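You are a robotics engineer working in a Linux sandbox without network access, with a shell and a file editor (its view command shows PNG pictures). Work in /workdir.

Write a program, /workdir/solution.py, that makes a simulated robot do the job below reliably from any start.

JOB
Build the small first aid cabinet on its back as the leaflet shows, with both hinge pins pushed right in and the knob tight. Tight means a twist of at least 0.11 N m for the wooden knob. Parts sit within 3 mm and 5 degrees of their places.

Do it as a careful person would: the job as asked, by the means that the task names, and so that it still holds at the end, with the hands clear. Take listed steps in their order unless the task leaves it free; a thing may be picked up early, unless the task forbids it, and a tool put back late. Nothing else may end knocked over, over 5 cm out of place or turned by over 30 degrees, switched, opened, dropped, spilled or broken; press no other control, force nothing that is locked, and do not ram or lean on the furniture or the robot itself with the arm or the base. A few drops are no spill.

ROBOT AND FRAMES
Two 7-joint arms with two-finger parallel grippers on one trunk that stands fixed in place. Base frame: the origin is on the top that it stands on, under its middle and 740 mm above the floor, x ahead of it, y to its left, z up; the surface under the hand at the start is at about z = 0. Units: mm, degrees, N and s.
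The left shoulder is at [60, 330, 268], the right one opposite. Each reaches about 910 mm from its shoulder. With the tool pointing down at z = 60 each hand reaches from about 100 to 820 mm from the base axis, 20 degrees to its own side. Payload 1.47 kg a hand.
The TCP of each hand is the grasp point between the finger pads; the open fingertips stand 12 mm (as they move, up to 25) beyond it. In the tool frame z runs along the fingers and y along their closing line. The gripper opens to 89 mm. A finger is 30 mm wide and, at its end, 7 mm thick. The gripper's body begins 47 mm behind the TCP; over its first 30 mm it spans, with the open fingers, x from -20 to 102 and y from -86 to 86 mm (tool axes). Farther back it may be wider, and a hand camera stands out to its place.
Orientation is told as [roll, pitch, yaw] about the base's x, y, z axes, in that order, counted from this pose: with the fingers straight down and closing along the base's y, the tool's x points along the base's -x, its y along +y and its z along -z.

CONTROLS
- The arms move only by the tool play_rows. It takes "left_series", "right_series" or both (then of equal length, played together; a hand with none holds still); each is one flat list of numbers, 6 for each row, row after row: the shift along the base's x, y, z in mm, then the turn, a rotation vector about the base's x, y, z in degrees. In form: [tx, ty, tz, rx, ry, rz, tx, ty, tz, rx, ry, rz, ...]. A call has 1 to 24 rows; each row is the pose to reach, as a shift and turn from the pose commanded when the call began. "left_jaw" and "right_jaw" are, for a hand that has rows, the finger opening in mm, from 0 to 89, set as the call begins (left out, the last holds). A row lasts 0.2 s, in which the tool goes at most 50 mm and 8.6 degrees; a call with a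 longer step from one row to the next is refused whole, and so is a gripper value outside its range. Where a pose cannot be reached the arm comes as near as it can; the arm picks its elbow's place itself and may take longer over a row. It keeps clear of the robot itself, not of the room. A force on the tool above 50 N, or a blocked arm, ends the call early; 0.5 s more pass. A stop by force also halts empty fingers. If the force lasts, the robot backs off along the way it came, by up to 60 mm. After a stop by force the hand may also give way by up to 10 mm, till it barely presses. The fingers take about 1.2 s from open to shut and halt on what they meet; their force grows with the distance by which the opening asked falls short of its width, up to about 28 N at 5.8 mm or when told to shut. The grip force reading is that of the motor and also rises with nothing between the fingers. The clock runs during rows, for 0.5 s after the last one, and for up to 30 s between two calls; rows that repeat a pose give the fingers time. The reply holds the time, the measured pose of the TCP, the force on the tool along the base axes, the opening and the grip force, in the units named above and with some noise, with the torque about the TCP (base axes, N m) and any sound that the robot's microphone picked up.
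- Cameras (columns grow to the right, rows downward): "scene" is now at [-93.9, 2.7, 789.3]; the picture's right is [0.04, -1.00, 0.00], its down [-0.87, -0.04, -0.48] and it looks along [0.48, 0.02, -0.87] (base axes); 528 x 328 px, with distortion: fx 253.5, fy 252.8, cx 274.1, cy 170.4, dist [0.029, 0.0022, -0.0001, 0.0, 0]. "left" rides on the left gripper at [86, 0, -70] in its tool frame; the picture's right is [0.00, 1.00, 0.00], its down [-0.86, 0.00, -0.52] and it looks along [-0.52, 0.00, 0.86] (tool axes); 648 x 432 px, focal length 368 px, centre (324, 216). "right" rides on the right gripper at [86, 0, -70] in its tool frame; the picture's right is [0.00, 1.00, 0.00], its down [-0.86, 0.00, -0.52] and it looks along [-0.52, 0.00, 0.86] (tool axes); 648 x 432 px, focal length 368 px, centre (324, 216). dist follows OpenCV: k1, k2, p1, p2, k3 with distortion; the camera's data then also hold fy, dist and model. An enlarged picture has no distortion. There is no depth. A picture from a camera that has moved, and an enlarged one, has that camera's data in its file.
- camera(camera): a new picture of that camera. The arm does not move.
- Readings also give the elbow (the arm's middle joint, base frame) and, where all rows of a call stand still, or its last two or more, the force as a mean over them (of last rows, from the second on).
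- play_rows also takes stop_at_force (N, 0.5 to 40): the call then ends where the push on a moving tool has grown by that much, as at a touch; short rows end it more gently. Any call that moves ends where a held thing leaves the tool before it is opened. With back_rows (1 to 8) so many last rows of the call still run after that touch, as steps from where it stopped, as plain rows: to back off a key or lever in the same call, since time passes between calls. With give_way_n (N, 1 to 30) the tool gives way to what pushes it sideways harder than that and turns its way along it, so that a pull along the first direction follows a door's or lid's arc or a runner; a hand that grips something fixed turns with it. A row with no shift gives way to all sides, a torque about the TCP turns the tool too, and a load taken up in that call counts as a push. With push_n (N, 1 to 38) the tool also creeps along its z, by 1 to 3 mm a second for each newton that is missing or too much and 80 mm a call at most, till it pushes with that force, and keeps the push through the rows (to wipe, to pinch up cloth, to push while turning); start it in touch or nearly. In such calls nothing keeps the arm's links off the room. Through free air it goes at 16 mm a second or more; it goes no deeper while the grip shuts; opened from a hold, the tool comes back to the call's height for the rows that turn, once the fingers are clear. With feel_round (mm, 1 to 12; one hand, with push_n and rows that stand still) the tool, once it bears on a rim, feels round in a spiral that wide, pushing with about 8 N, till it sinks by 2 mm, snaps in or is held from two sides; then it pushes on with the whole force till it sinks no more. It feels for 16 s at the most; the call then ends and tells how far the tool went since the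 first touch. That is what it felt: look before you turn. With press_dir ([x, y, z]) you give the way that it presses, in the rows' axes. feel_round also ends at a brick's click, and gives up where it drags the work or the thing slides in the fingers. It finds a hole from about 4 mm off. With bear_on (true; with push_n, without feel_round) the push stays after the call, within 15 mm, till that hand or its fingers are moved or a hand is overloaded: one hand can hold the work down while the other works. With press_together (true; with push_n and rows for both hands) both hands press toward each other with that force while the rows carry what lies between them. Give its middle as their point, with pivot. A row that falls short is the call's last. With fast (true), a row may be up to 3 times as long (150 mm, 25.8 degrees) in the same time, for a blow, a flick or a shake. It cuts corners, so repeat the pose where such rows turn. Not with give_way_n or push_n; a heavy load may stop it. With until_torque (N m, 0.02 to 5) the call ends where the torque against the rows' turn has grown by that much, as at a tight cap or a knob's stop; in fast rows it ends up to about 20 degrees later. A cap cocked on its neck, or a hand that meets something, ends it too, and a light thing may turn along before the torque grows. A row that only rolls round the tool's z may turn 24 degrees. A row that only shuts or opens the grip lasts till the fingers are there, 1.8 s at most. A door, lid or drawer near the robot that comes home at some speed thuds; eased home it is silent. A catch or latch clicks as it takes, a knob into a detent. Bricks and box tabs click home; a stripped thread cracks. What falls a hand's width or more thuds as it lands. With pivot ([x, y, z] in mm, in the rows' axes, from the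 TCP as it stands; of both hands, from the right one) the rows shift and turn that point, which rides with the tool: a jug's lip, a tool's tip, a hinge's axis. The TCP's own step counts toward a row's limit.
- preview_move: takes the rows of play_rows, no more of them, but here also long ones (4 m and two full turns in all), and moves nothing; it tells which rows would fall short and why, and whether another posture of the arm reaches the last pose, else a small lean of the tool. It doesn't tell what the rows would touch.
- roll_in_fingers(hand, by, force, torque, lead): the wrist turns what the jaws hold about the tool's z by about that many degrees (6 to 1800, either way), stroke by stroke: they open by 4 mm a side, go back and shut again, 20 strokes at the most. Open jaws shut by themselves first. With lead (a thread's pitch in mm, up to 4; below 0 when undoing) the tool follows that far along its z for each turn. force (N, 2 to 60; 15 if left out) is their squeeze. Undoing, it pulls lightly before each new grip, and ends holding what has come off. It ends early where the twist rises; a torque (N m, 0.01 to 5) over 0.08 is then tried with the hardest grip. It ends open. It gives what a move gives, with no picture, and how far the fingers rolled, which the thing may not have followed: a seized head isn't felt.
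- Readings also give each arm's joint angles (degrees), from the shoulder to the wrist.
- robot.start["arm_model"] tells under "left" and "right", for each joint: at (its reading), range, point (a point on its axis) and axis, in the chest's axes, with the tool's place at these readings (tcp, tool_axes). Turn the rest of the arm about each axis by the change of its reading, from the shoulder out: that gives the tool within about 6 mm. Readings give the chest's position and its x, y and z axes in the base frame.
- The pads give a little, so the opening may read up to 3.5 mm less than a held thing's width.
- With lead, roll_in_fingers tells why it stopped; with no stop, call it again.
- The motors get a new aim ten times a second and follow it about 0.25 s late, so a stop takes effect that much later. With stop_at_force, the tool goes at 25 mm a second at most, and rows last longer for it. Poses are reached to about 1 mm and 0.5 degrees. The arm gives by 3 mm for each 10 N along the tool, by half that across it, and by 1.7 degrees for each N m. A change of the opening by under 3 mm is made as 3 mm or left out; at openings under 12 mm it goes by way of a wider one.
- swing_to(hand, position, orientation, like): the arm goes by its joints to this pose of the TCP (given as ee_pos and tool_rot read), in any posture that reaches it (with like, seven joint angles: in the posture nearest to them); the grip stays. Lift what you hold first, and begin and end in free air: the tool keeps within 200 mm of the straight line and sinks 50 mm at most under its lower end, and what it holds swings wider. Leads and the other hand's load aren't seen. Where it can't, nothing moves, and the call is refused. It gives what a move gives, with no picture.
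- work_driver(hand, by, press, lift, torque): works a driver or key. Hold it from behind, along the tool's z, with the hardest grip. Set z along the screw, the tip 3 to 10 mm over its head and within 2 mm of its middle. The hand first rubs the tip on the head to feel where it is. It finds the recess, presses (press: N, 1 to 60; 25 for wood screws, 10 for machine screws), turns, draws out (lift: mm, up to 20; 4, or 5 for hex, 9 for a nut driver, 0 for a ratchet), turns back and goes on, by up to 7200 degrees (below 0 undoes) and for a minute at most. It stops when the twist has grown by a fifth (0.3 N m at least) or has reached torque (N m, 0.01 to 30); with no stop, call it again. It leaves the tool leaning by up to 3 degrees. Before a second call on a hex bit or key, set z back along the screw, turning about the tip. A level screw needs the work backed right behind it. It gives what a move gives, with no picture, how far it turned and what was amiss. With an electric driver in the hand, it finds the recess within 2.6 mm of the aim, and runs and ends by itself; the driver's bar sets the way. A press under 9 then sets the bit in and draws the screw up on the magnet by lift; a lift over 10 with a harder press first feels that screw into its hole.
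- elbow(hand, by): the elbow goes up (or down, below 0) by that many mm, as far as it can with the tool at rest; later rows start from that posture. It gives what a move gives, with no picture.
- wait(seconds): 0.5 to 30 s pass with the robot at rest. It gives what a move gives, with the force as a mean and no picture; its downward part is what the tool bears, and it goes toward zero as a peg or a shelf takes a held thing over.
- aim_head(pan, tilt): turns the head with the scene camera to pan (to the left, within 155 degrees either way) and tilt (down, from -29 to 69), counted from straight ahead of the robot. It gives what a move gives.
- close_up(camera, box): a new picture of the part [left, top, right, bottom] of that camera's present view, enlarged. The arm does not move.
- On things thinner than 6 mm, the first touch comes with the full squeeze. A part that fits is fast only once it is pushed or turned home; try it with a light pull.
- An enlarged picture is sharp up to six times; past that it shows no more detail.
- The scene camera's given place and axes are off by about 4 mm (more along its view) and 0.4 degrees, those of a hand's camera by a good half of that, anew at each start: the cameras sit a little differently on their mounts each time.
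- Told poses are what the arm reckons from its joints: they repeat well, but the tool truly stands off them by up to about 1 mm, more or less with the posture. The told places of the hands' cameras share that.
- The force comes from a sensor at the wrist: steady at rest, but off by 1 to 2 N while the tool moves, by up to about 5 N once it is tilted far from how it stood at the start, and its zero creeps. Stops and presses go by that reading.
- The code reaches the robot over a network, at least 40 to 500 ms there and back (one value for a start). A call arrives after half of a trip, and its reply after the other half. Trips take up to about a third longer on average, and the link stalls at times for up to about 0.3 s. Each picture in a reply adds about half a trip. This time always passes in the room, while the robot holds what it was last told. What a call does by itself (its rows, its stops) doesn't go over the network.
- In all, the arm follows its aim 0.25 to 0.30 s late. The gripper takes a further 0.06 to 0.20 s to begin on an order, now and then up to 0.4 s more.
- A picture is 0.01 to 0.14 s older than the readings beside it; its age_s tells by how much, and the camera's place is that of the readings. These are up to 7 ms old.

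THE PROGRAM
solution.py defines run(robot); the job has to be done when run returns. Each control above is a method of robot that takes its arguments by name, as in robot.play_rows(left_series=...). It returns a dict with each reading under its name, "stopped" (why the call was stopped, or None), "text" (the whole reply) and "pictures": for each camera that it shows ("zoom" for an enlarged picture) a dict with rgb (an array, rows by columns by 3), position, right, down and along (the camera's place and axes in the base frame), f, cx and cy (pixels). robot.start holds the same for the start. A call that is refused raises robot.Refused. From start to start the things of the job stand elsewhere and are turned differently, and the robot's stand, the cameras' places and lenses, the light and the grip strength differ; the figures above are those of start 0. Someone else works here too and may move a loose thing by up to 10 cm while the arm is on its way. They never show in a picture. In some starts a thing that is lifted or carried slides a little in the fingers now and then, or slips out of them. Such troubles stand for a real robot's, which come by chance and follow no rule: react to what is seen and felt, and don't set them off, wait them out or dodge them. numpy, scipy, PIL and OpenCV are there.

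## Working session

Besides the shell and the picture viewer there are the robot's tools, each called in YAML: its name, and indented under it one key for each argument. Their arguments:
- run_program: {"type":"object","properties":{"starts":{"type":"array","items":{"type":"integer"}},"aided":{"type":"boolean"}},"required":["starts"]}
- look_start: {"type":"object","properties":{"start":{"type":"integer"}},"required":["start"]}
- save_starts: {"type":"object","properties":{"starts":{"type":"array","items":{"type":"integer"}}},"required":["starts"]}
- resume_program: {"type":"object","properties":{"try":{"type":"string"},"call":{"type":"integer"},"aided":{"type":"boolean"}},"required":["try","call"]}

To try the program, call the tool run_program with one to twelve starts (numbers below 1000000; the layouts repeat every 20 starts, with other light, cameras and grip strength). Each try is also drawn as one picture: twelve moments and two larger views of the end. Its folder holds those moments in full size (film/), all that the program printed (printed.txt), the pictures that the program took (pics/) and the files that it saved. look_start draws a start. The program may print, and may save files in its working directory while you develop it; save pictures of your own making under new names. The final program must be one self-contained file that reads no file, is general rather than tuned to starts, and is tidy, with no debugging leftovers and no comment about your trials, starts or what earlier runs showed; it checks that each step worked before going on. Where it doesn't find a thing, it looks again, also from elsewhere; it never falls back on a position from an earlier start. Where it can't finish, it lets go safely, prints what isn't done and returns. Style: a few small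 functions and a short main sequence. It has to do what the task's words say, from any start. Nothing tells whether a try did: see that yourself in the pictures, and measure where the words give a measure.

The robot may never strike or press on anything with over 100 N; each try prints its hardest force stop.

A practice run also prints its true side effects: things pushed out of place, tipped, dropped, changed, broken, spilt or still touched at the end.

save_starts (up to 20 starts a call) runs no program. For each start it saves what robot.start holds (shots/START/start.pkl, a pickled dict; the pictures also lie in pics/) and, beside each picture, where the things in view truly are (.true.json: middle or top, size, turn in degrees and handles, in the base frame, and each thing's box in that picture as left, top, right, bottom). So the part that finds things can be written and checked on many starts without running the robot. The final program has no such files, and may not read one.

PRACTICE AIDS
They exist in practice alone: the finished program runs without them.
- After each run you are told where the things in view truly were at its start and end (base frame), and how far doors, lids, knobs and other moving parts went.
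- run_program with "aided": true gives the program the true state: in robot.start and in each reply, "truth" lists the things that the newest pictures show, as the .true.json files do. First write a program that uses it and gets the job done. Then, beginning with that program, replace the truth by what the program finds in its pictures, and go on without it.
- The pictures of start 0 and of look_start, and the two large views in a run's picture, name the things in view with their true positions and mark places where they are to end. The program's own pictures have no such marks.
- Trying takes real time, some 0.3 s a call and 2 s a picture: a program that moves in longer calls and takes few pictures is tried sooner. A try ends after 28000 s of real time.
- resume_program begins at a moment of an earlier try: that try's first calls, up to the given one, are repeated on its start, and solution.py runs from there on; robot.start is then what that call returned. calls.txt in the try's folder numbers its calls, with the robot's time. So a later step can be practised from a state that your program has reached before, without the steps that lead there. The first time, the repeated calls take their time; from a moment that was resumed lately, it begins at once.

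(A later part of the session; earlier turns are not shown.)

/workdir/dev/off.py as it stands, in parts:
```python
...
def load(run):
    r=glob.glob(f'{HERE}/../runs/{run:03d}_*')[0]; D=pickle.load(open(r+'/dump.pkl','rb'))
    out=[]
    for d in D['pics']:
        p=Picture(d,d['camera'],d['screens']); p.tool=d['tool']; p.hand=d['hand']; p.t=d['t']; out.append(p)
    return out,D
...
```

```bash
cd /workdir/dev; cat devtools.py lg rv.py; ls /workdir/runs | tail -30
```

```text
# ---- dev only
import pickle as _pk, functools as _ft, time as _time
np.set_printoptions(precision=2,suppress=True,linewidth=200)
PICS=[]; FITS=[]; _LOG=open('log.txt','w'); _T=[0]
def log(*a): print(f'{_T[0]:7.1f}',*a,file=_LOG); _LOG.flush()
def say(*a): log(*a); print(f'{_T[0]:.0f}',*a)
def xyy(T): return np.r_[T[:3,3],Rotation.from_matrix(T[:3,:3]).as_euler('xyz',degrees=True)]
def from_xyy(v): return pose(*v[:3],v[5],v[4],v[3])
def _name(shape): return next((k for k,v in globals().items() if v is shape),'joined')
_look=Hand.look
def _lk(self,*a,**k):
    rb=self.robot; got={}
    class R:
        def camera(s,**k): got.update(rb.camera(**k)); return got
    self.robot=R()
    try: p=_look(self,*a,**k)
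    finally: self.robot=rb
    t=got.get('truth'); t=t['things'] if isinstance(t,dict) else t
    PICS.append(dict(jpg=cv2.imencode('.png',p.rgb.astype(np.uint8))[1] if 0 else None,f=p.f,cx=p.centre[0]+.5,cy=p.centre[1]+.5,camera=p.camera.copy(),screens=p.screens,hand=self.name,tool=self.now(),t=self.reading['t'],truth=t,
        held=self.held if self.part else None,part=self.part and self.part.name))
    p.n=len(PICS)-1; log('PIC',p.n,self.name,xyy(self.now()))
    return p
Hand.look=_lk
_fit=fit
def fit(shape,guess,pic,spread,screens=(),reach=4.0):
    T,like=_fit(shape,guess,pic,spread,screens,reach)
    import sys; who=sys._getframe(1).f_code.co_name
    if who[0]!='<':
        log('  FIT',who,_name(shape),'pic',pic.n,'moved',as_step(inv(guess)@T),f'like {like:.2f}','->',xyy(T))
        FITS.append(dict(who=who,shape=_name(shape),n=pic.n,guess=guess,T=T,like=like,spread=spread,screens=screens,reach=reach,built=len(_CAB[0].parts)))
    elif like>.55: log('     cand',_name(shape),pic.n,f'{like:.2f}',xyy(T)[[0,1,5]])
    return T,like
_play=Hand.play
def _pl(self,poses,jaw=None,**o):
    try: return _play(self,poses,jaw,**o)
    finally:
        _T[0]=self.reading['t']; _N[0]+=0
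        extra=[l for l in self.reading['text'].split('\n') if l and not l.startswith(('left_','right_','chest','head ','t:','stopped','truth')) and 'joints allow' not in l]
        log(f"{self.name[0]} n={len(poses)}",'' if jaw is None else f'jaw={jaw}',o or '','goal',xyy(poses[-1]),'err',as_step(inv(poses[-1])@self.now()),'F',self.read('contact_force'),'M',self.read('ft_torque'),'w',self.read('grip_width'),'q7',self.read('joint angles')[6],(self.reading['stopped'] or '')[:150],*[e[:200] for e in extra])
Hand.play=_pl; _N=[0]; _CAB=[]
_ci=Cabinet.__init__
def _cin(self): _ci(self); _CAB.append(self)
Cabinet.__init__=_cin
def _tinit(self,*a): Exception.__init__(self,*a); say('TROUBLE',*a)
Trouble.__init__=_tinit
_reaches=Hand.reaches
def _rc(self,goal,*f):
    r=_reaches(self,goal,*f)
    if not r: log('  no reach',self.name,xyy(goal))
    return r
Hand.reaches=_rc
def _traced(f):
    @_ft.wraps(f)
    def g(*a,**k):
        log('>>',f.__name__,*[x.name for x in a if isinstance(x,(Part,Hand))]); return f(*a,**k)
    return g
for _n in 'find calibrate take insert check drag_clear'.split(): globals()[_n]=_traced(globals()[_n])
_hs=has_slid
def has_slid(h,p):
    r=_hs(h,p); log('  SLID',h.part.name,p.n,r); return r
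_offset=offset
def offset(hand,target):
    r=_offset(hand,target); log('  offset',r); return r
_run=run
def run(robot):
    _roll=robot.roll_in_fingers
    class Proxy:
        def __getattr__(s,k): return getattr(robot,k)
        def roll_in_fingers(s,**k):
            r=_roll(**k); _T[0]=r['t']; log('ROLL',{a:b for a,b in r.items() if not a.startswith(('left','text','truth','chest','head','pictures'))}); return r
    try: _run(Proxy())
    finally: _pk.dump(dict(pics=PICS,fits=FITS,parts=[(_name(s),p) for s,p in _CAB[0].parts]),open('dump.pkl','wb')); print('end',_T[0],len(PICS),'pics')
#!/bin/bash
# lg run start t0 t1 [pattern]
awk -v a=$3 -v b=$4 '$1>=a && $1<=b' /workdir/runs/$(printf %03d $1)_start$2/log.txt | sed 's/  */ /g; s/\[ /[/g; s/ \]/]/g; s/stopped in row \([0-9]*\) ([a-z]* hand): the force on the tool changed/STOP\1/; s/{.stop_at_force.: \([0-9.]*\)}/touch=\1/' | grep -E "${5:-.}" | cut -c1-${W:-210}
from off import *
def loadr(run,start=None):
    r=glob.glob(f'{HERE}/../runs/{run:03d}_start{"*" if start is None else start}')[0]; D=pickle.load(open(r+'/dump.pkl','rb'))
    files=sorted((f for f in glob.glob(r+'/pics/*.png') if not os.path.basename(f).startswith('000_')),key=lambda f:int(os.path.basename(f).split('_')[0]))
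    files=files[len(files)-len(D['pics']):]
    class L:
        def __getitem__(s,i):
            d=dict(D['pics'][i]); d['rgb']=np.array(Image.open(files[i]).convert('RGB'))
            p=Picture(d,d['camera'],d['screens']); p.__dict__.update({k:d[k] for k in ('tool','hand','t','truth','held','part')}); p.n=i; return p
        def __len__(s): return len(files)
    return L(),D
def shape_of(D,f):
    return joined([(globals()[s],p) for s,p in D['parts'][:f['built']]]) if f['shape']=='joined' else globals()[f['shape']]
def show(run,start,ns,cols=3,k=1.5,out='a'):
    P,D=loadr(run,start); ims=[]
    for n in ns:
        p=P[n]; im=Image.fromarray(p.rgb.astype(np.uint8)).resize((int(648*k),int(432*k)),Image.BICUBIC)
        for f in D['fits']:
            if f['n']==n: im=overlay(p,shape_of(D,f),f['T'],f['screens'],k=k,im=im)
        ImageDraw.Draw(im).text((5,5),str(n),fill='yellow'); ims.append(im)
    mont(ims,cols,out)
if __name__=='__main__':
    ns=[int(x) for x in sys.argv[3].split(',')]
    show(int(sys.argv[1]),sys.argv[2],ns,2 if len(ns)<5 else 3,1.4 if len(ns)<5 else 1)
002_start1
003_start0
004_start0
005_start0
006_start0
007_start0
008_start0
009_start0
010_start0
011_start0
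012_start0
013_start0
014_start0
015_start0
016_start0
017_start13
017_start17
017_start19
017_start2
017_start4
017_start6
017_start9
018_start0
018_start9
019_start0
019_start9
020_start0
020_start9
```

```bash
cd /workdir; ls; ls pics | head -30; ls runs/020_start0 runs/020_start0/film; cat runs/020_start0/printed.txt | tail -30; ls shots | head -30
```

```text
dev
pics
runs
shots
solution.py
start0
tab.py
a.png
b.png
b1.png
b2.png
b3.png
b4.png
mont0.png
mont1.png
runs/020_start0:
calls.txt
dump.pkl
film
film.png
log.txt
pics
printed.txt
solution.py

runs/020_start0/film:
00_0s.png
01_40s.png
02_65s.png
03_106s.png
04_152s.png
05_213s.png
06_268s.png
07_370s.png
08_510s.png
09_666s.png
10_742s.png
11_858s.png
197 TROUBLE the end board does not enter its slots
261 TROUBLE the end board does not enter its slots
388 TROUBLE the shelf sticks
437 TROUBLE the shelf sticks
503 TROUBLE the shelf sticks
618 TROUBLE the divider is not where it was seen
629 TROUBLE the divider is not where it was seen
708 TROUBLE the rail sticks
808 TROUBLE the rail lies where no hand can grip it
819 TROUBLE the rail lies where no hand can grip it
833 TROUBLE the rail lies where no hand can grip it
846 TROUBLE the rail lies where no hand can grip it
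858 TROUBLE the rail lies where no hand can grip it
858 TROUBLE the rail lies where no hand can grip it
Stopped: the rail lies where no hand can grip it. Not done: rail, door, hinge pin, hinge pin, knob.
end 857.7 93 pics
0
1
10
11
12
13
14
15
16
17
18
19
2
3
4
5
6
7
8
9
```

View /workdir/start0/pics/000_scene.png

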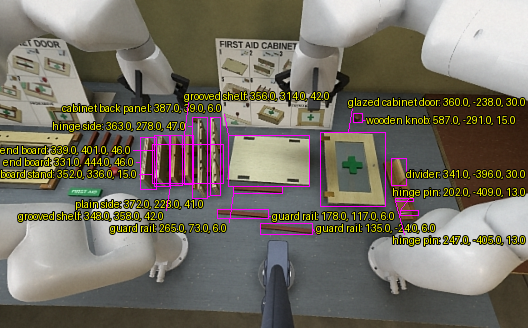

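```bash
cd /workdir/dev; W=230 ./lg 20 0 140 200 | head -70
```

```text
 140.9 l n=6 goal [470.12 36.57 139.3 0.02 -0.12 88.62] err [-0.45 -0.89 0.2 0.08 0.12 -0.12] F [-0.1 -0.1 0.] M [0.03 0. 0.] w 19.5 q7 -67.6 
 140.9 PIC 23 left [471. 36.1 139.5 0.1 0. 88.5]
 140.9 FIT refit joined pic 23 moved [-0.06 0.14 0.23 -0.03 -0. -0.1] like 0.84 -> [387.44 38.89 10.98 0.08 -0.01 -91.48]
 140.9 FIT check PLAIN_SIDE pic 23 moved [0.27 -0.01 -0.47 0. -0.08 -0.07] like 0.91 -> [470.34 37.02 76.62 -0.08 -0.07 88.44]
 140.9 >> find left end board
 143.0 l n=1 jaw=89 goal [470.12 36.57 139.3 0.02 -0.12 88.62] err [-0.45 -0.89 0. 0.08 0.02 -0.12] F [0.1 0.1 0.] M [0. 0.02 0.] w 88.8 q7 -67.6 
 144.1 l n=2 goal [470.12 36.57 190. 0.02 -0.12 88.62] err [-0.36 -0.59 -0.1 -0.02 0.12 -0.12] F [-0.2 -0.2 -0.1] M [0.04 -0.02 -0.01] w 88.8 q7 -63.9 
 146.5 l n=9 goal [331.01 270.93 395.56 0. 21. 90.] err [-0.1 -0.29 -0.1 -0.36 0.2 -0.09] F [-0.3 0.2 -0.4] M [-0.04 -0.03 0.04] w 88.8 q7 -53.8 
 147.8 l n=3 goal [331.01 270.93 395.56 0. 21. 90.] err [-0.25 -0.39 -0.27 -0.13 0. -0.19] F [0. -0.2 -0.4] M [0.02 0.01 0.02] w 88.8 q7 -53.9 
 147.8 PIC 24 left [331.4 270.6 395.4 -0.2 21. 89.8]
 147.8 cand END_BOARD 24 0.94 [340.26 400.66 10.87]
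 147.8 cand END_BOARD 24 0.94 [340.26 400.66 -169.13]
 147.8 cand END_BOARD 24 0.57 [349.49 355.43 10.77]
 147.8 cand END_BOARD 24 0.57 [349.49 355.43 -169.23]
 147.8 cand END_BOARD 24 0.59 [357.51 313.15 10.76]
 147.8 cand END_BOARD 24 0.59 [357.51 313.15 -169.24]
 147.8 cand END_BOARD 24 0.94 [332.07 443.76 10.86]
 147.8 cand END_BOARD 24 0.94 [332.07 443.76 -169.14]
 147.8 cand END_BOARD 24 0.84 [472.22 96.28 88.44]
 147.8 cand END_BOARD 24 0.84 [472.22 96.28 -91.56]
 147.8 cand END_BOARD 24 0.81 [306.45 105.05 -91.5]
 147.8 cand END_BOARD 24 0.81 [306.45 105.05 88.5]
 147.8 >> take left end board
 152.4 l n=15 goal [343.86 446.02 190. 0. 0. -169.14] err [0.04 -0.09 -0.5 0.2 -0. -0.06] F [-0.4 -0.2 0.2] M [0.03 -0.06 0.01] w 88.8 q7 11.5 
 153.8 l n=4 goal [343.86 446.02 140.98 0. 0. -169.14] err [0.61 0.21 0.32 0.1 0.1 -0.26] F [-0.2 0. 0.1] M [0. -0.04 0.01] w 88.8 q7 11.1 
 155.6 l n=1 jaw=26 goal [343.82 445.97 141. 0.02 -0.01 -169.1] err [-0.38 0.55 -0.3 0.08 0.01 -0.4] F [-0.1 -0.4 0.] M [0.06 -0.02 0.01] w 26.4 q7 11.1 
 155.6 PIC 25 left [344.3 445.5 140.7 0.1 0. -169.5]
 155.6 FIT take END_BOARD pic 25 moved [-0.43 0.65 -0.22 -0. 0. -0.23] like 0.79 -> [331.52 444.31 78.76 -0. 0. 10.64]
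 159.2 l n=14 touch=6 goal [343.32 446.52 80.76 0. 0. -169.36] err [-0.63 0.35 0.34 0.1 -0. -0.14] F [0.1 0.1 0.1] M [0. 0.02 0.] w 26.4 q7 9.9 
 160.7 l n=1 jaw=0 goal [343.32 446.57 80.8 0.02 -0.01 -169.4] err [-0.72 0.41 0.4 0.08 0.11 -0.1] F [0.1 0. 0.3] M [-0.01 -0.02 0.] w 11.9 q7 9.8 
 160.7 PIC 26 left [344.1 446.3 81.2 0.1 0.1 -169.5]
 160.7 FIT take END_BOARD pic 26 moved [-0.07 -0.01 -0.07 -0. 0.02 0.12] like 0.89 -> [331.52 443.95 78.69 -0.1 0.02 10.62]
 162.3 l n=4 goal [343.32 446.57 115.8 0.02 -0.01 -169.4] err [-0.13 0.3 -0.1 0.08 0.11 -0.1] F [0. -0.1 -1.] M [0.03 0.02 0.] w 11.9 q7 10.8 
 162.3 >> insert left
 163.3 l n=2 goal [343.32 446.57 190. 0.02 -0.01 -169.4] err [-0.07 0.08 0.2 0.08 0.11 -0.] F [0.3 -0.3 -0.8] M [0.06 0.04 -0.01] w 11.9 q7 11.5 
 166.9 l n=14 goal [396.74 -87.37 190. 0.01 0.2 178.52] err [0.03 0.73 -0.6 0.09 0. -0.22] F [0.2 -0.1 -1.] M [0.03 0.02 0.] w 11.9 q7 48.8 
 168.2 l n=3 goal [396.74 -87.37 175.53 0.01 0.2 178.52] err [-0.85 -0.09 -0.03 0.09 0. -0.22] F [0. -0.2 -0.6] M [0.05 0. 0.] w 11.9 q7 48.7 
 168.2 PIC 27 left [397.6 -87.3 175.5 0.1 0.2 178.3]
 168.2 SLID end board 27 135.38684
 168.2 FIT refit joined pic 27 moved [0.16 -0.2 0.03 0.05 0. 0.04] like 0.93 -> [387.24 38.73 11.01 0.13 -0.01 -91.44]
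 170.4 l n=7 touch=4 goal [396.71 -87.54 148.54 0. 0.12 178.56] err [-0.28 -0.05 -0.14 0.1 0.08 -0.26] F [0. -0.1 -0.6] M [0.03 0. -0.01] w 11.9 q7 48.7 
 172.0 l n=6 touch=3 goal [396.71 -87.54 141.54 0. 0.12 178.56] err [-0.4 0.25 3.16 0. -0.02 -0.26] F [-0.2 -0.2 -1.] M [0.05 -0.02 0.01] w 11.9 q7 48.7 STOP5 by as much as was asked; the commanded pose now lies on the row's line,
 172.0 offset [0.39 -0.19 65.17]
 173.0 l n=2 touch=4 goal [396.71 -87.54 148.54 0. 0.12 178.56] err [-0.59 0.24 0.86 0.1 0.08 -0.26] F [-0.1 0. -0.8] M [0.01 -0.02 -0.01] w 11.9 q7 48.7 
 174.8 l n=6 touch=3 goal [396.71 -87.54 141.54 0. 0.12 178.56] err [-0.71 0.64 2.76 0. 0.28 -0.16] F [-0.1 -0.1 -0.8] M [0.04 0. 0.] w 11.9 q7 49.0 STOP6 by as much as was asked; the commanded pose now lies on the row's line, as 
 174.8 offset [0.71 -0.6 64.7]
 175.8 l n=2 touch=4 goal [397.41 -87.56 148.54 0. 0.12 178.56] err [-1.09 0.11 0.66 0.1 0.38 -0.16] F [0.1 -0.2 -1.1] M [0.05 0.01 0.] w 11.9 q7 48.9 
 177.5 l n=6 touch=3 goal [397.41 -87.56 141.54 0. 0.12 178.56] err [-1.1 0.31 3.96 0.1 0.78 -0.06] F [0.2 -0.3 0.2] M [0.04 0.01 -0.01] w 11.9 q7 49.3 STOP6 by as much as was asked; the commanded pose now lies on the row's line, 
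 177.5 offset [1.83 -0.3 65.79]
 178.6 l n=2 touch=4 goal [396.01 -87.52 148.54 0. 0.12 178.56] err [-1.4 0.44 0.26 0. 0.68 -0.06] F [-0.3 0. -0.8] M [0.01 -0.04 0.] w 11.9 q7 49.4 
 180.3 l n=6 touch=3 goal [396.01 -87.52 141.54 0. 0.12 178.56] err [-1.8 0.43 3.46 0.1 1.08 -0.06] F [-0.2 -0.2 0.] M [0.03 -0.03 -0.01] w 11.9 q7 49.7 STOP6 by as much as was asked; the commanded pose now lies on the row's line,
 180.3 offset [1.15 -0.42 65.22]
 181.3 l n=2 touch=4 goal [396.73 -86.84 148.54 0. 0.12 178.56] err [-2.19 0.8 0.56 -0. 0.98 0.04] F [0. -0.1 -0.8] M [0.05 0. -0.02] w 11.9 q7 49.6 
 183.1 l n=6 touch=3 goal [396.73 -86.84 141.54 0. 0.12 178.56] err [-2.29 0.4 3.26 0.1 1.38 0.04] F [-0.2 0.1 -0.1] M [0. -0.05 -0.01] w 11.9 q7 49.9 STOP6 by as much as was asked; the commanded pose now lies on the row's line, a
 183.1 offset [2.34 0.29 64.95]
 184.1 l n=2 touch=4 goal [396.7 -88.24 148.54 0. 0.12 178.56] err [-2.41 0.2 0.16 0.1 1.28 0.04] F [0. 0.1 -0.8] M [-0.01 -0.01 -0.01] w 11.9 q7 49.9 
 185.9 l n=6 touch=3 goal [396.7 -88.24 141.54 0. 0.12 178.56] err [-2.92 0.58 2.86 0.1 1.58 0.14] F [-0.1 0. -0.1] M [0.01 -0.04 -0.01] w 11.9 q7 50.2 STOP6 by as much as was asked; the commanded pose now lies on the row's line, 
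 185.9 offset [2.99 -1.32 64.51]
 186.9 l n=2 touch=4 goal [397.74 -86.57 148.54 0. 0.12 178.56] err [-2.87 0.36 -0.04 0.1 1.48 0.14] F [0.2 -0.1 -1.1] M [0.04 0.01 -0.01] w 11.9 q7 50.0 
 188.6 l n=6 touch=3 goal [397.74 -86.57 141.54 0. 0.12 178.56] err [-3.3 1.15 2.86 0.1 1.68 0.14] F [-0.1 -0.2 0.1] M [0.06 -0.05 0.] w 11.9 q7 50.1 STOP5 by as much as was asked; the commanded pose now lies on the row's line, as
 188.6 offset [4.37 -0.19 64.49]
 189.8 l n=3 touch=4 goal [395.69 -88.52 148.54 0. 0.12 178.56] err [-3.33 0.8 0.36 0.1 1.58 0.14] F [0. -0.2 -0.6] M [0.06 0. -0.01] w 11.9 q7 50.3 
 191.4 l n=6 touch=3 goal [395.69 -88.52 141.54 0. 0.12 178.56] err [-3.44 0.9 2.66 0.1 1.68 0.14] F [-0.1 0.3 0.5] M [0.03 -0.04 0.01] w 11.9 q7 50.4 STOP5 by as much as was asked; the commanded pose now lies on the row's line, a
 191.4 offset [2.51 -1.93 64.29]
 192.6 l n=2 touch=4 goal [397.69 -88.57 148.54 0. 0.12 178.56] err [-2.41 0.07 -0.04 0.1 1.48 0.14] F [-0.1 -0.1 -0.8] M [0.04 -0.02 0.] w 11.9 q7 50.2 
 194.2 l n=6 touch=3 goal [397.69 -88.57 141.54 0. 0.12 178.56] err [-3.63 0.54 2.96 0.1 1.58 0.14] F [-0.2 -0.1 0.4] M [0.06 -0.06 -0.01] w 11.9 q7 50.2 STOP5 by as much as was asked; the commanded pose now lies on the row's line
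 194.2 offset [4.7 -1.58 64.61]
 195.3 l n=2 touch=4 goal [395.74 -86.52 148.54 0. 0.12 178.56] err [-2.87 0.31 -0.54 -0. 1.58 0.14] F [0.1 -0.3 -1.] M [0.07 0. 0.] w 11.9 q7 50.2 
 197.2 l n=6 touch=3 goal [395.74 -86.52 141.54 0. 0.12 178.56] err [-3.29 1. 2.26 0.1 1.98 0.24] F [-0.4 -0.3 0.3] M [0.04 -0.08 0.] w 11.9 q7 50.8 STOP6 by as much as was asked; the commanded pose now lies on the row's line, as 
 197.2 offset [2.38 -0.06 63.82]
```

```bash
cd /workdir/dev; grep -h "stopped in row" ../runs/020_start0/log.txt | head -2 | cut -c1-900; grep -h "row's line" -r ../runs/*/printed.txt | head -2 | cut -c1-900; head -5 ../runs/020_start0/calls.txt | cut -c1-400; grep -n "stop" ../runs/020_start0/calls.txt | sed -n 3,8p | cut -c1-600
```

```text
   95.0 l n=4  {'stop_at_force': 8} goal [304.42  39.84  73.68   0.    -0.01 -91.36] err [ 0.04 -0.12  5.62 -0.2   0.01 -0.14] F [-0.1  0.1 -0.1] M [0.09 0.04 0.04] w 11.9 q7 138.1 stopped in row 4 (left hand): the force on the tool changed by as much as was asked; the commanded pose now lies on the row's line, as far along as th
  137.8 l n=4  {'stop_at_force': 8} goal [470.14  36.58  74.01   0.    -0.12  88.62] err [-0.06 -0.36  5.29  0.1   0.12 -0.22] F [-1.2  0.4  1. ] M [0.09 0.02 0.11] w 11.9 q7 -72.8 stopped in row 4 (left hand): the force on the tool changed by as much as was asked; the commanded pose now lies on the row's line, as far along as th
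touch 89 49.7 [390.6, 40.1, 24.5] [0.1, 0.1, 179.9] [0.0, 0.0, 0.9] [0.03, 0.03, 0.01] 88.8 0.1 stopped in row 14 (left hand): the force on the tool changed by as much as was asked; the commanded pose now lies on the row's line, as far along as the tool got
stopped in row 14 (left hand): the force on the tool changed by as much as was asked; the commanded pose now lies on the row's line, as far along as the tool got
1 3.2 s play_rows
2 4.5 s play_rows
3 4.5 s preview_move
4 8.0 s play_rows
5 9.2 s play_rows
```

```bash
cd /workdir/dev; grep -rhoE "stopped in row[^']{0,400}" ../runs/0{05,06,07,08,09,10,11,12,13,14,15,16}*/printed.txt | sed 's/[0-9]\+/N/g' | sort | uniq -c | sort -rn | head -8 | cut -c1-600
```

```text
     10 stopped in row N (left hand): the force on the tool changed by as much as was asked; the commanded pose now lies on the row
      3 stopped in row N (right hand): the force on the tool change []
      2 stopped in row N (right hand): the force on the tool changed []
      2 stopped in row N (left hand): it sank and bears again, or is held from two sides; the commanded pose is now the measured one
      1 stopped in row N (left hand): the force on the tool changed  []
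```

```bash
cd /workdir/dev; cat off.py; python3 - <<'E'
import pickle
D=pickle.load(open('../runs/020_start0/dump.pkl','rb'))
for t in D['pics'][27]['truth']: print(t)
E
```

```text
import sys,pickle,glob,json
import numpy as np
from PIL import Image, ImageDraw
import os
HERE=os.path.dirname(os.path.abspath(__file__))
for f in sorted(glob.glob(HERE+'/p[0-9]_*.py')): exec(compile(open(f).read(),f,'exec'))
np.set_printoptions(precision=2,suppress=True,linewidth=170)
def campose(d):
    T=np.eye(4); M=np.c_[d['right'],d['down'],d['along']]; T[:3,:3]=Rotation.from_matrix(M).as_matrix(); T[:3,3]=d['position']; return T
def overlay(pic,shape,T,screens=(),k=2,im=None):
    if im is None: im=Image.fromarray(pic.rgb.astype(np.uint8)).resize((pic.rgb.shape[1]*k,pic.rgb.shape[0]*k),Image.BICUBIC)
    d=ImageDraw.Draw(im)
    P,n,o,c=match_edges(pic,shape,T,.5,screens)
    if len(P):
        for (u,v),oo,cc in zip((pic.project(P)+.5)*k,o,c):
            d.ellipse([u-1.5,v-1.5,u+1.5,v+1.5],fill='cyan' if abs(oo)<1 and cc>8 else 'red')
    return im
def xyy(T): return np.r_[T[:3,3],Rotation.from_matrix(T[:3,:3]).as_euler('xyz',degrees=True)]
def load(run):
    r=glob.glob(f'{HERE}/../runs/{run:03d}_*')[0]; D=pickle.load(open(r+'/dump.pkl','rb'))
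    out=[]
    for d in D['pics']:
        p=Picture(d,d['camera'],d['screens']); p.tool=d['tool']; p.hand=d['hand']; p.t=d['t']; out.append(p)
    return out,D
def mont(ims,n,out='a'):
    ims=[Image.fromarray(i.rgb.astype(np.uint8)) if isinstance(i,Picture) else i for i in ims]
    w=max(i.width for i in ims); h=max(i.height for i in ims)
    M=Image.new('RGB',(w*n,h*((len(ims)+n-1)//n)))
    for k,i in enumerate(ims): M.paste(i,(w*(k%n),h*(k//n)))
    M.save(f'{HERE}/../pics/{out}.png')
{'name': 'cabinet back panel', 'centre': [387.0, 39.0, 6.0], 'size': [280.0, 190.0, 12.0], 'yaw': -91.0, 'tilt': 0, 'foot_top_z': [0.0, 12.0]}
{'name': 'hinge side', 'centre': [298.0, 41.0, 46.0], 'size': [280.0, 26.0, 89.0], 'yaw': -91.0, 'tilt': 0, 'foot_top_z': [1.0, 90.0]}
{'name': 'plain side', 'centre': [470.0, 37.0, 40.0], 'size': [280.0, 12.0, 77.0], 'yaw': 88.0, 'tilt': 0, 'foot_top_z': [1.0, 78.0]}
{'name': 'end board', 'centre': [385.0, -87.0, 140.0], 'size': [12.0, 163.0, 66.0], 'yaw': -92.0, 'tilt': 0, 'foot_top_z': [107.0, 173.0]}
{'name': 'grooved shelf', 'centre': [348.0, 358.0, 42.0], 'size': [12.0, 163.0, 58.0], 'yaw': -79.0, 'tilt': 0, 'foot_top_z': [13.0, 71.0]}
{'name': 'end board', 'centre': [339.0, 401.0, 46.0], 'size': [12.0, 163.0, 66.0], 'yaw': -79.0, 'tilt': 0, 'foot_top_z': [13.0, 79.0]}
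{'name': 'grooved shelf', 'centre': [356.0, 314.0, 42.0], 'size': [12.0, 163.0, 58.0], 'yaw': -79.0, 'tilt': 0, 'foot_top_z': [13.0, 71.0]}
{'name': 'divider', 'centre': [341.0, -396.0, 30.0], 'size': [79.0, 9.0, 50.0], 'yaw': 6.0, 'tilt': 0, 'foot_top_z': [5.0, 55.0]}
{'name': 'guard rail', 'centre': [178.0, 117.0, 6.0], 'size': [12.0, 163.0, 12.0], 'yaw': -2.0, 'tilt': 0, 'foot_top_z': [0.0, 12.0]}
{'name': 'guard rail', 'centre': [135.0, -24.0, 6.0], 'size': [12.0, 163.0, 12.0], 'yaw': -3.0, 'tilt': 0, 'foot_top_z': [0.0, 12.0]}
{'name': 'guard rail', 'centre': [265.0, 73.0, 6.0], 'size': [12.0, 163.0, 12.0], 'yaw': -1.0, 'tilt': 0, 'foot_top_z': [0.0, 12.0]}
{'name': 'glazed cabinet door', 'centre': [360.0, -238.0, 30.0], 'size': [280.0, 192.0, 24.0], 'yaw': 180.0, 'tilt': 0, 'foot_top_z': [18.0, 42.0]}
{'name': 'hinge pin', 'centre': [202.0, -409.0, 13.0], 'size': [54.0, 12.0, 12.0], 'yaw': -84.0, 'tilt': 0, 'foot_top_z': [7.0, 19.0]}
{'name': 'hinge pin', 'centre': [247.0, -405.0, 13.0], 'size': [54.0, 12.0, 12.0], 'yaw': -84.0, 'tilt': 0, 'foot_top_z': [7.0, 19.0]}
{'name': 'wooden knob', 'centre': [587.0, -291.0, 15.0], 'size': [30.0, 30.0, 30.0], 'yaw': -122.0, 'tilt': 0, 'foot_top_z': [0.0, 30.0]}
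{'name': 'door rest', 'centre': [360.0, -245.0, 9.0], 'size': [244.0, 130.0, 18.0], 'yaw': 0.0, 'tilt': 0, 'foot_top_z': [0.0, 18.0]}
```

```bash
cd /workdir/dev; ./lg 20 0 0 900 'SLID|FIT take|FIT check' | cut -c1-150 | head -70
```

```text
 75.2 FIT take HINGE_SIDE pic 15 moved [0.3 0.2 -0.52 -0. 0.02 -0.15] like 0.98 -> [364.13 271.15 78.38 -0. 0.02 -169.35]
 80.2 FIT take HINGE_SIDE pic 16 moved [0.08 -0.19 -0.09 -0. -0.01 0.02] like 0.95 -> [363.99 271.44 78.29 -0.1 0.01 -169.28]
 87.2 SLID hinge side 17 60.98434
 97.9 FIT check HINGE_SIDE pic 18 moved [0.31 -0.05 -0.55 0. -0.2 -0.03] like 0.78 -> [304.17 39.61 76.3 0.08 -0.22 -91.51]
 117.3 FIT take PLAIN_SIDE pic 20 moved [0.85 0.33 -0.57 -0. 0.03 -0.15] like 0.98 -> [372.02 227.67 78.31 -0. 0.03 -169.33]
 122.4 FIT take PLAIN_SIDE pic 21 moved [-0.22 -0.2 -0.12 -0. -0.01 0.02] like 0.97 -> [372.21 227.86 78.19 -0.2 0.02 -169.58]
 130.1 SLID plain side 22 86.65011
 140.9 FIT check PLAIN_SIDE pic 23 moved [0.27 -0.01 -0.47 0. -0.08 -0.07] like 0.91 -> [470.34 37.02 76.62 -0.08 -0.07 88.44]
 155.6 FIT take END_BOARD pic 25 moved [-0.43 0.65 -0.22 -0. 0. -0.23] like 0.79 -> [331.52 444.31 78.76 -0. 0. 10.64]
 160.7 FIT take END_BOARD pic 26 moved [-0.07 -0.01 -0.07 -0. 0.02 0.12] like 0.89 -> [331.52 443.95 78.69 -0.1 0.02 10.62]
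 168.2 SLID end board 27 135.38684
 223.9 FIT take END_BOARD pic 29 moved [-0.04 0.67 -0.21 -0. 0. -0.13] like 0.75 -> [333.19 445.24 78.76 -0. 0. 10.92]
 228.8 FIT take END_BOARD pic 30 moved [0.11 -0.01 -0.07 -0. 0.02 0.08] like 0.89 -> [333.52 444.16 78.69 0.1 0.02 11.48]
 236.2 SLID end board 31 34.918045
 290.4 FIT take END_BOARD pic 33 moved [-0.26 1.15 -0.21 -0. 0. -0.18] like 0.76 -> [334.76 444.44 78.78 -0. 0. 11.44]
 295.4 FIT take END_BOARD pic 34 moved [0.13 0.04 -0.07 -0. 0.02 -0.09] like 0.89 -> [334.96 444.1 78.72 -0.1 0.02 11.61]
 302.8 SLID end board 35 132.07251
 313.6 FIT check END_BOARD pic 36 moved [1.12 -0.02 -0.44 -0. 0.25 -0.05] like 0.59 -> [385.06 -87.84 76.58 0.01 0.2 -1.49]
 329.2 FIT take END_BOARD pic 38 moved [-0.08 0.62 -0.22 -0. 0. -0.15] like 0.89 -> [339.55 400.88 78.75 -0. 0. 10.74]
 334.2 FIT take END_BOARD pic 39 moved [0.21 -0.07 -0.06 -0. 0.01 0.06] like 0.89 -> [339.89 400.18 78.69 -0.1 0.02 10.76]
 340.1 SLID end board 40 150.00589
 350.9 FIT check END_BOARD pic 41 moved [0.24 -0.09 -1.06 -0. 0.06 0.04] like 0.86 -> [390.77 164.04 76.04 0.03 0.05 -1.39]
 366.4 FIT take SHELF pic 43 moved [-0.14 -0.43 -0.41 -0. 0.01 -0.2] like 0.90 -> [347.83 357.76 70.57 -0. 0.01 -169.34]
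 371.4 FIT take SHELF pic 44 moved [0.14 0.04 -0.08 -0. -0.01 0.13] like 0.94 -> [347.82 357.08 70.49 0.4 -0.01 -169.17]
 377.9 SLID shelf 45 93.40512
 414.3 FIT take SHELF pic 47 moved [0.34 0.38 -0.42 -0. 0.01 -0.23] like 0.96 -> [352.21 358.79 70.56 -0. 0.01 -169.93]
 419.2 FIT take SHELF pic 48 moved [0.01 -0.13 -0.08 -0. -0.01 0.11] like 0.94 -> [352.25 358.56 70.47 -0. -0. -170.09]
 426.3 SLID shelf 49 86.32512
 467.3 FIT take SHELF pic 51 moved [0.23 -0.49 -0.45 -0. 0.01 -0.21] like 0.96 -> [352.49 358.09 70.52 -0. 0.01 -170.17]
 472.4 FIT take SHELF pic 52 moved [-0.03 0. -0.08 -0. -0.01 0.09] like 0.94 -> [352.66 357.26 70.44 0.1 -0.01 -169.91]
 480.3 SLID shelf 53 68.67687
 532.3 FIT take SHELF pic 55 moved [0.63 0.16 -0.47 -0. 0.01 -0.17] like 0.94 -> [350.25 358.88 70.5 -0. 0.01 -169.22]
 537.4 FIT take SHELF pic 56 moved [0.44 0.02 -0.08 -0. -0.01 0.12] like 0.94 -> [349.97 358. 70.42 0.1 -0. -169.38]
 545.3 SLID shelf 57 89.13071
 556.4 FIT check SHELF pic 58 moved [0.32 -0.03 -0.91 0. -0.04 0.09] like 0.89 -> [388.32 80.18 67.78 0.1 -0.12 178.61]
 572.0 FIT take SHELF pic 60 moved [0.5 0.02 -0.45 -0. 0.01 -0.22] like 0.96 -> [355.96 314.27 70.52 -0. 0.01 -169.43]
 577.0 FIT take SHELF pic 61 moved [0.06 -0.05 -0.08 -0. -0.01 0.] like 0.94 -> [356. 313.69 70.43 -0.1 -0. -169.2]
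 588.0 SLID shelf 62 37.35006
 601.4 FIT check SHELF pic 63 moved [1.21 -0.01 -0.71 0. -0.04 0.31] like 0.83 -> [387.76 -4.2 68.24 0.04 -0.19 -1.21]
 617.9 FIT take DIVIDER pic 65 moved [0.28 -0.27 -0.04 0. 0. -0.] like 0.57 -> [341.77 -396.11 54.96 0. 0. 5.39]
 629.3 FIT take DIVIDER pic 67 moved [0.3 -0.4 -0.05 0. 0. 0.02] like 0.56 -> [341.93 -396.24 54.95 0. 0. 5.43]
 643.9 FIT take DIVIDER pic 69 moved [-0.43 0.24 -0.04 -0. -0. 0.11] like 0.64 -> [341.77 -396.26 54.95 -0. -0. -174.55]
 648.9 FIT take DIVIDER pic 70 moved [-0.37 0.18 -0.02 -0. 0. -0.05] like 0.55 -> [342.18 -396.64 54.94 -0.2 0. -174.45]
 656.0 SLID divider 71 37.931812
 666.0 FIT check DIVIDER pic 72 moved [-0. 0.15 -0.45 -0. -0. 0.01] like 0.00 -> [388.02 38.35 61.34 -0.01 -0.03 -91.5]
 678.1 FIT take RAIL pic 74 moved [1.15 -0.49 -0.09 0. 0. -0.12] like 0.94 -> [135.49 -22.65 11.91 0. 0. 86.58]
 683.1 FIT take RAIL pic 75 moved [1.04 -0.04 -0.04 0. 0.01 -0.2] like 0.89 -> [135.83 -21.63 11.87 0.2 0.01 86.3]
 690.9 SLID rail 76 129.284
 737.9 FIT take RAIL pic 78 moved [1.13 0.13 -0.12 0. 0. -0.08] like 0.94 -> [136.58 -23.35 11.89 0. 0. 86.75]
 743.0 FIT take RAIL pic 79 moved [1.33 -0.04 -0.04 0. 0.01 -0.26] like 0.89 -> [137.83 -22.07 11.84 0.4 0.01 86.94]
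 750.7 SLID rail 80 117.60141
 759.6 FIT check RAIL pic 81 moved [-0.85 0.04 -0.57 0. -0.08 0.09] like 0.94 -> [389.18 138.99 76.7 -0.14 0.09 -1.45]
 773.4 FIT take RAIL pic 83 moved [-1.25 -0.24 -0.12 -0. -0. 0.01] like 0.94 -> [178.23 118.5 11.87 -0. -0. -92.47]
 778.4 FIT take RAIL pic 84 moved [-0.93 0.11 -0.04 -0. -0.01 0.06] like 0.89 -> [178.83 119.41 11.83 -0.2 -0.01 -92.14]
 786.1 SLID rail 85 119.03366
 794.6 FIT check RAIL pic 86 moved [0.95 -0.42 -0.93 -0. 0.05 -0.05] like 0.89 -> [387. 55.58 76.11 0.15 0.01 178.42]
```

```bash
cd /workdir/dev; python3 rv.py 20 0 75,65,70,27,31,62
```

```text
(no output)
```

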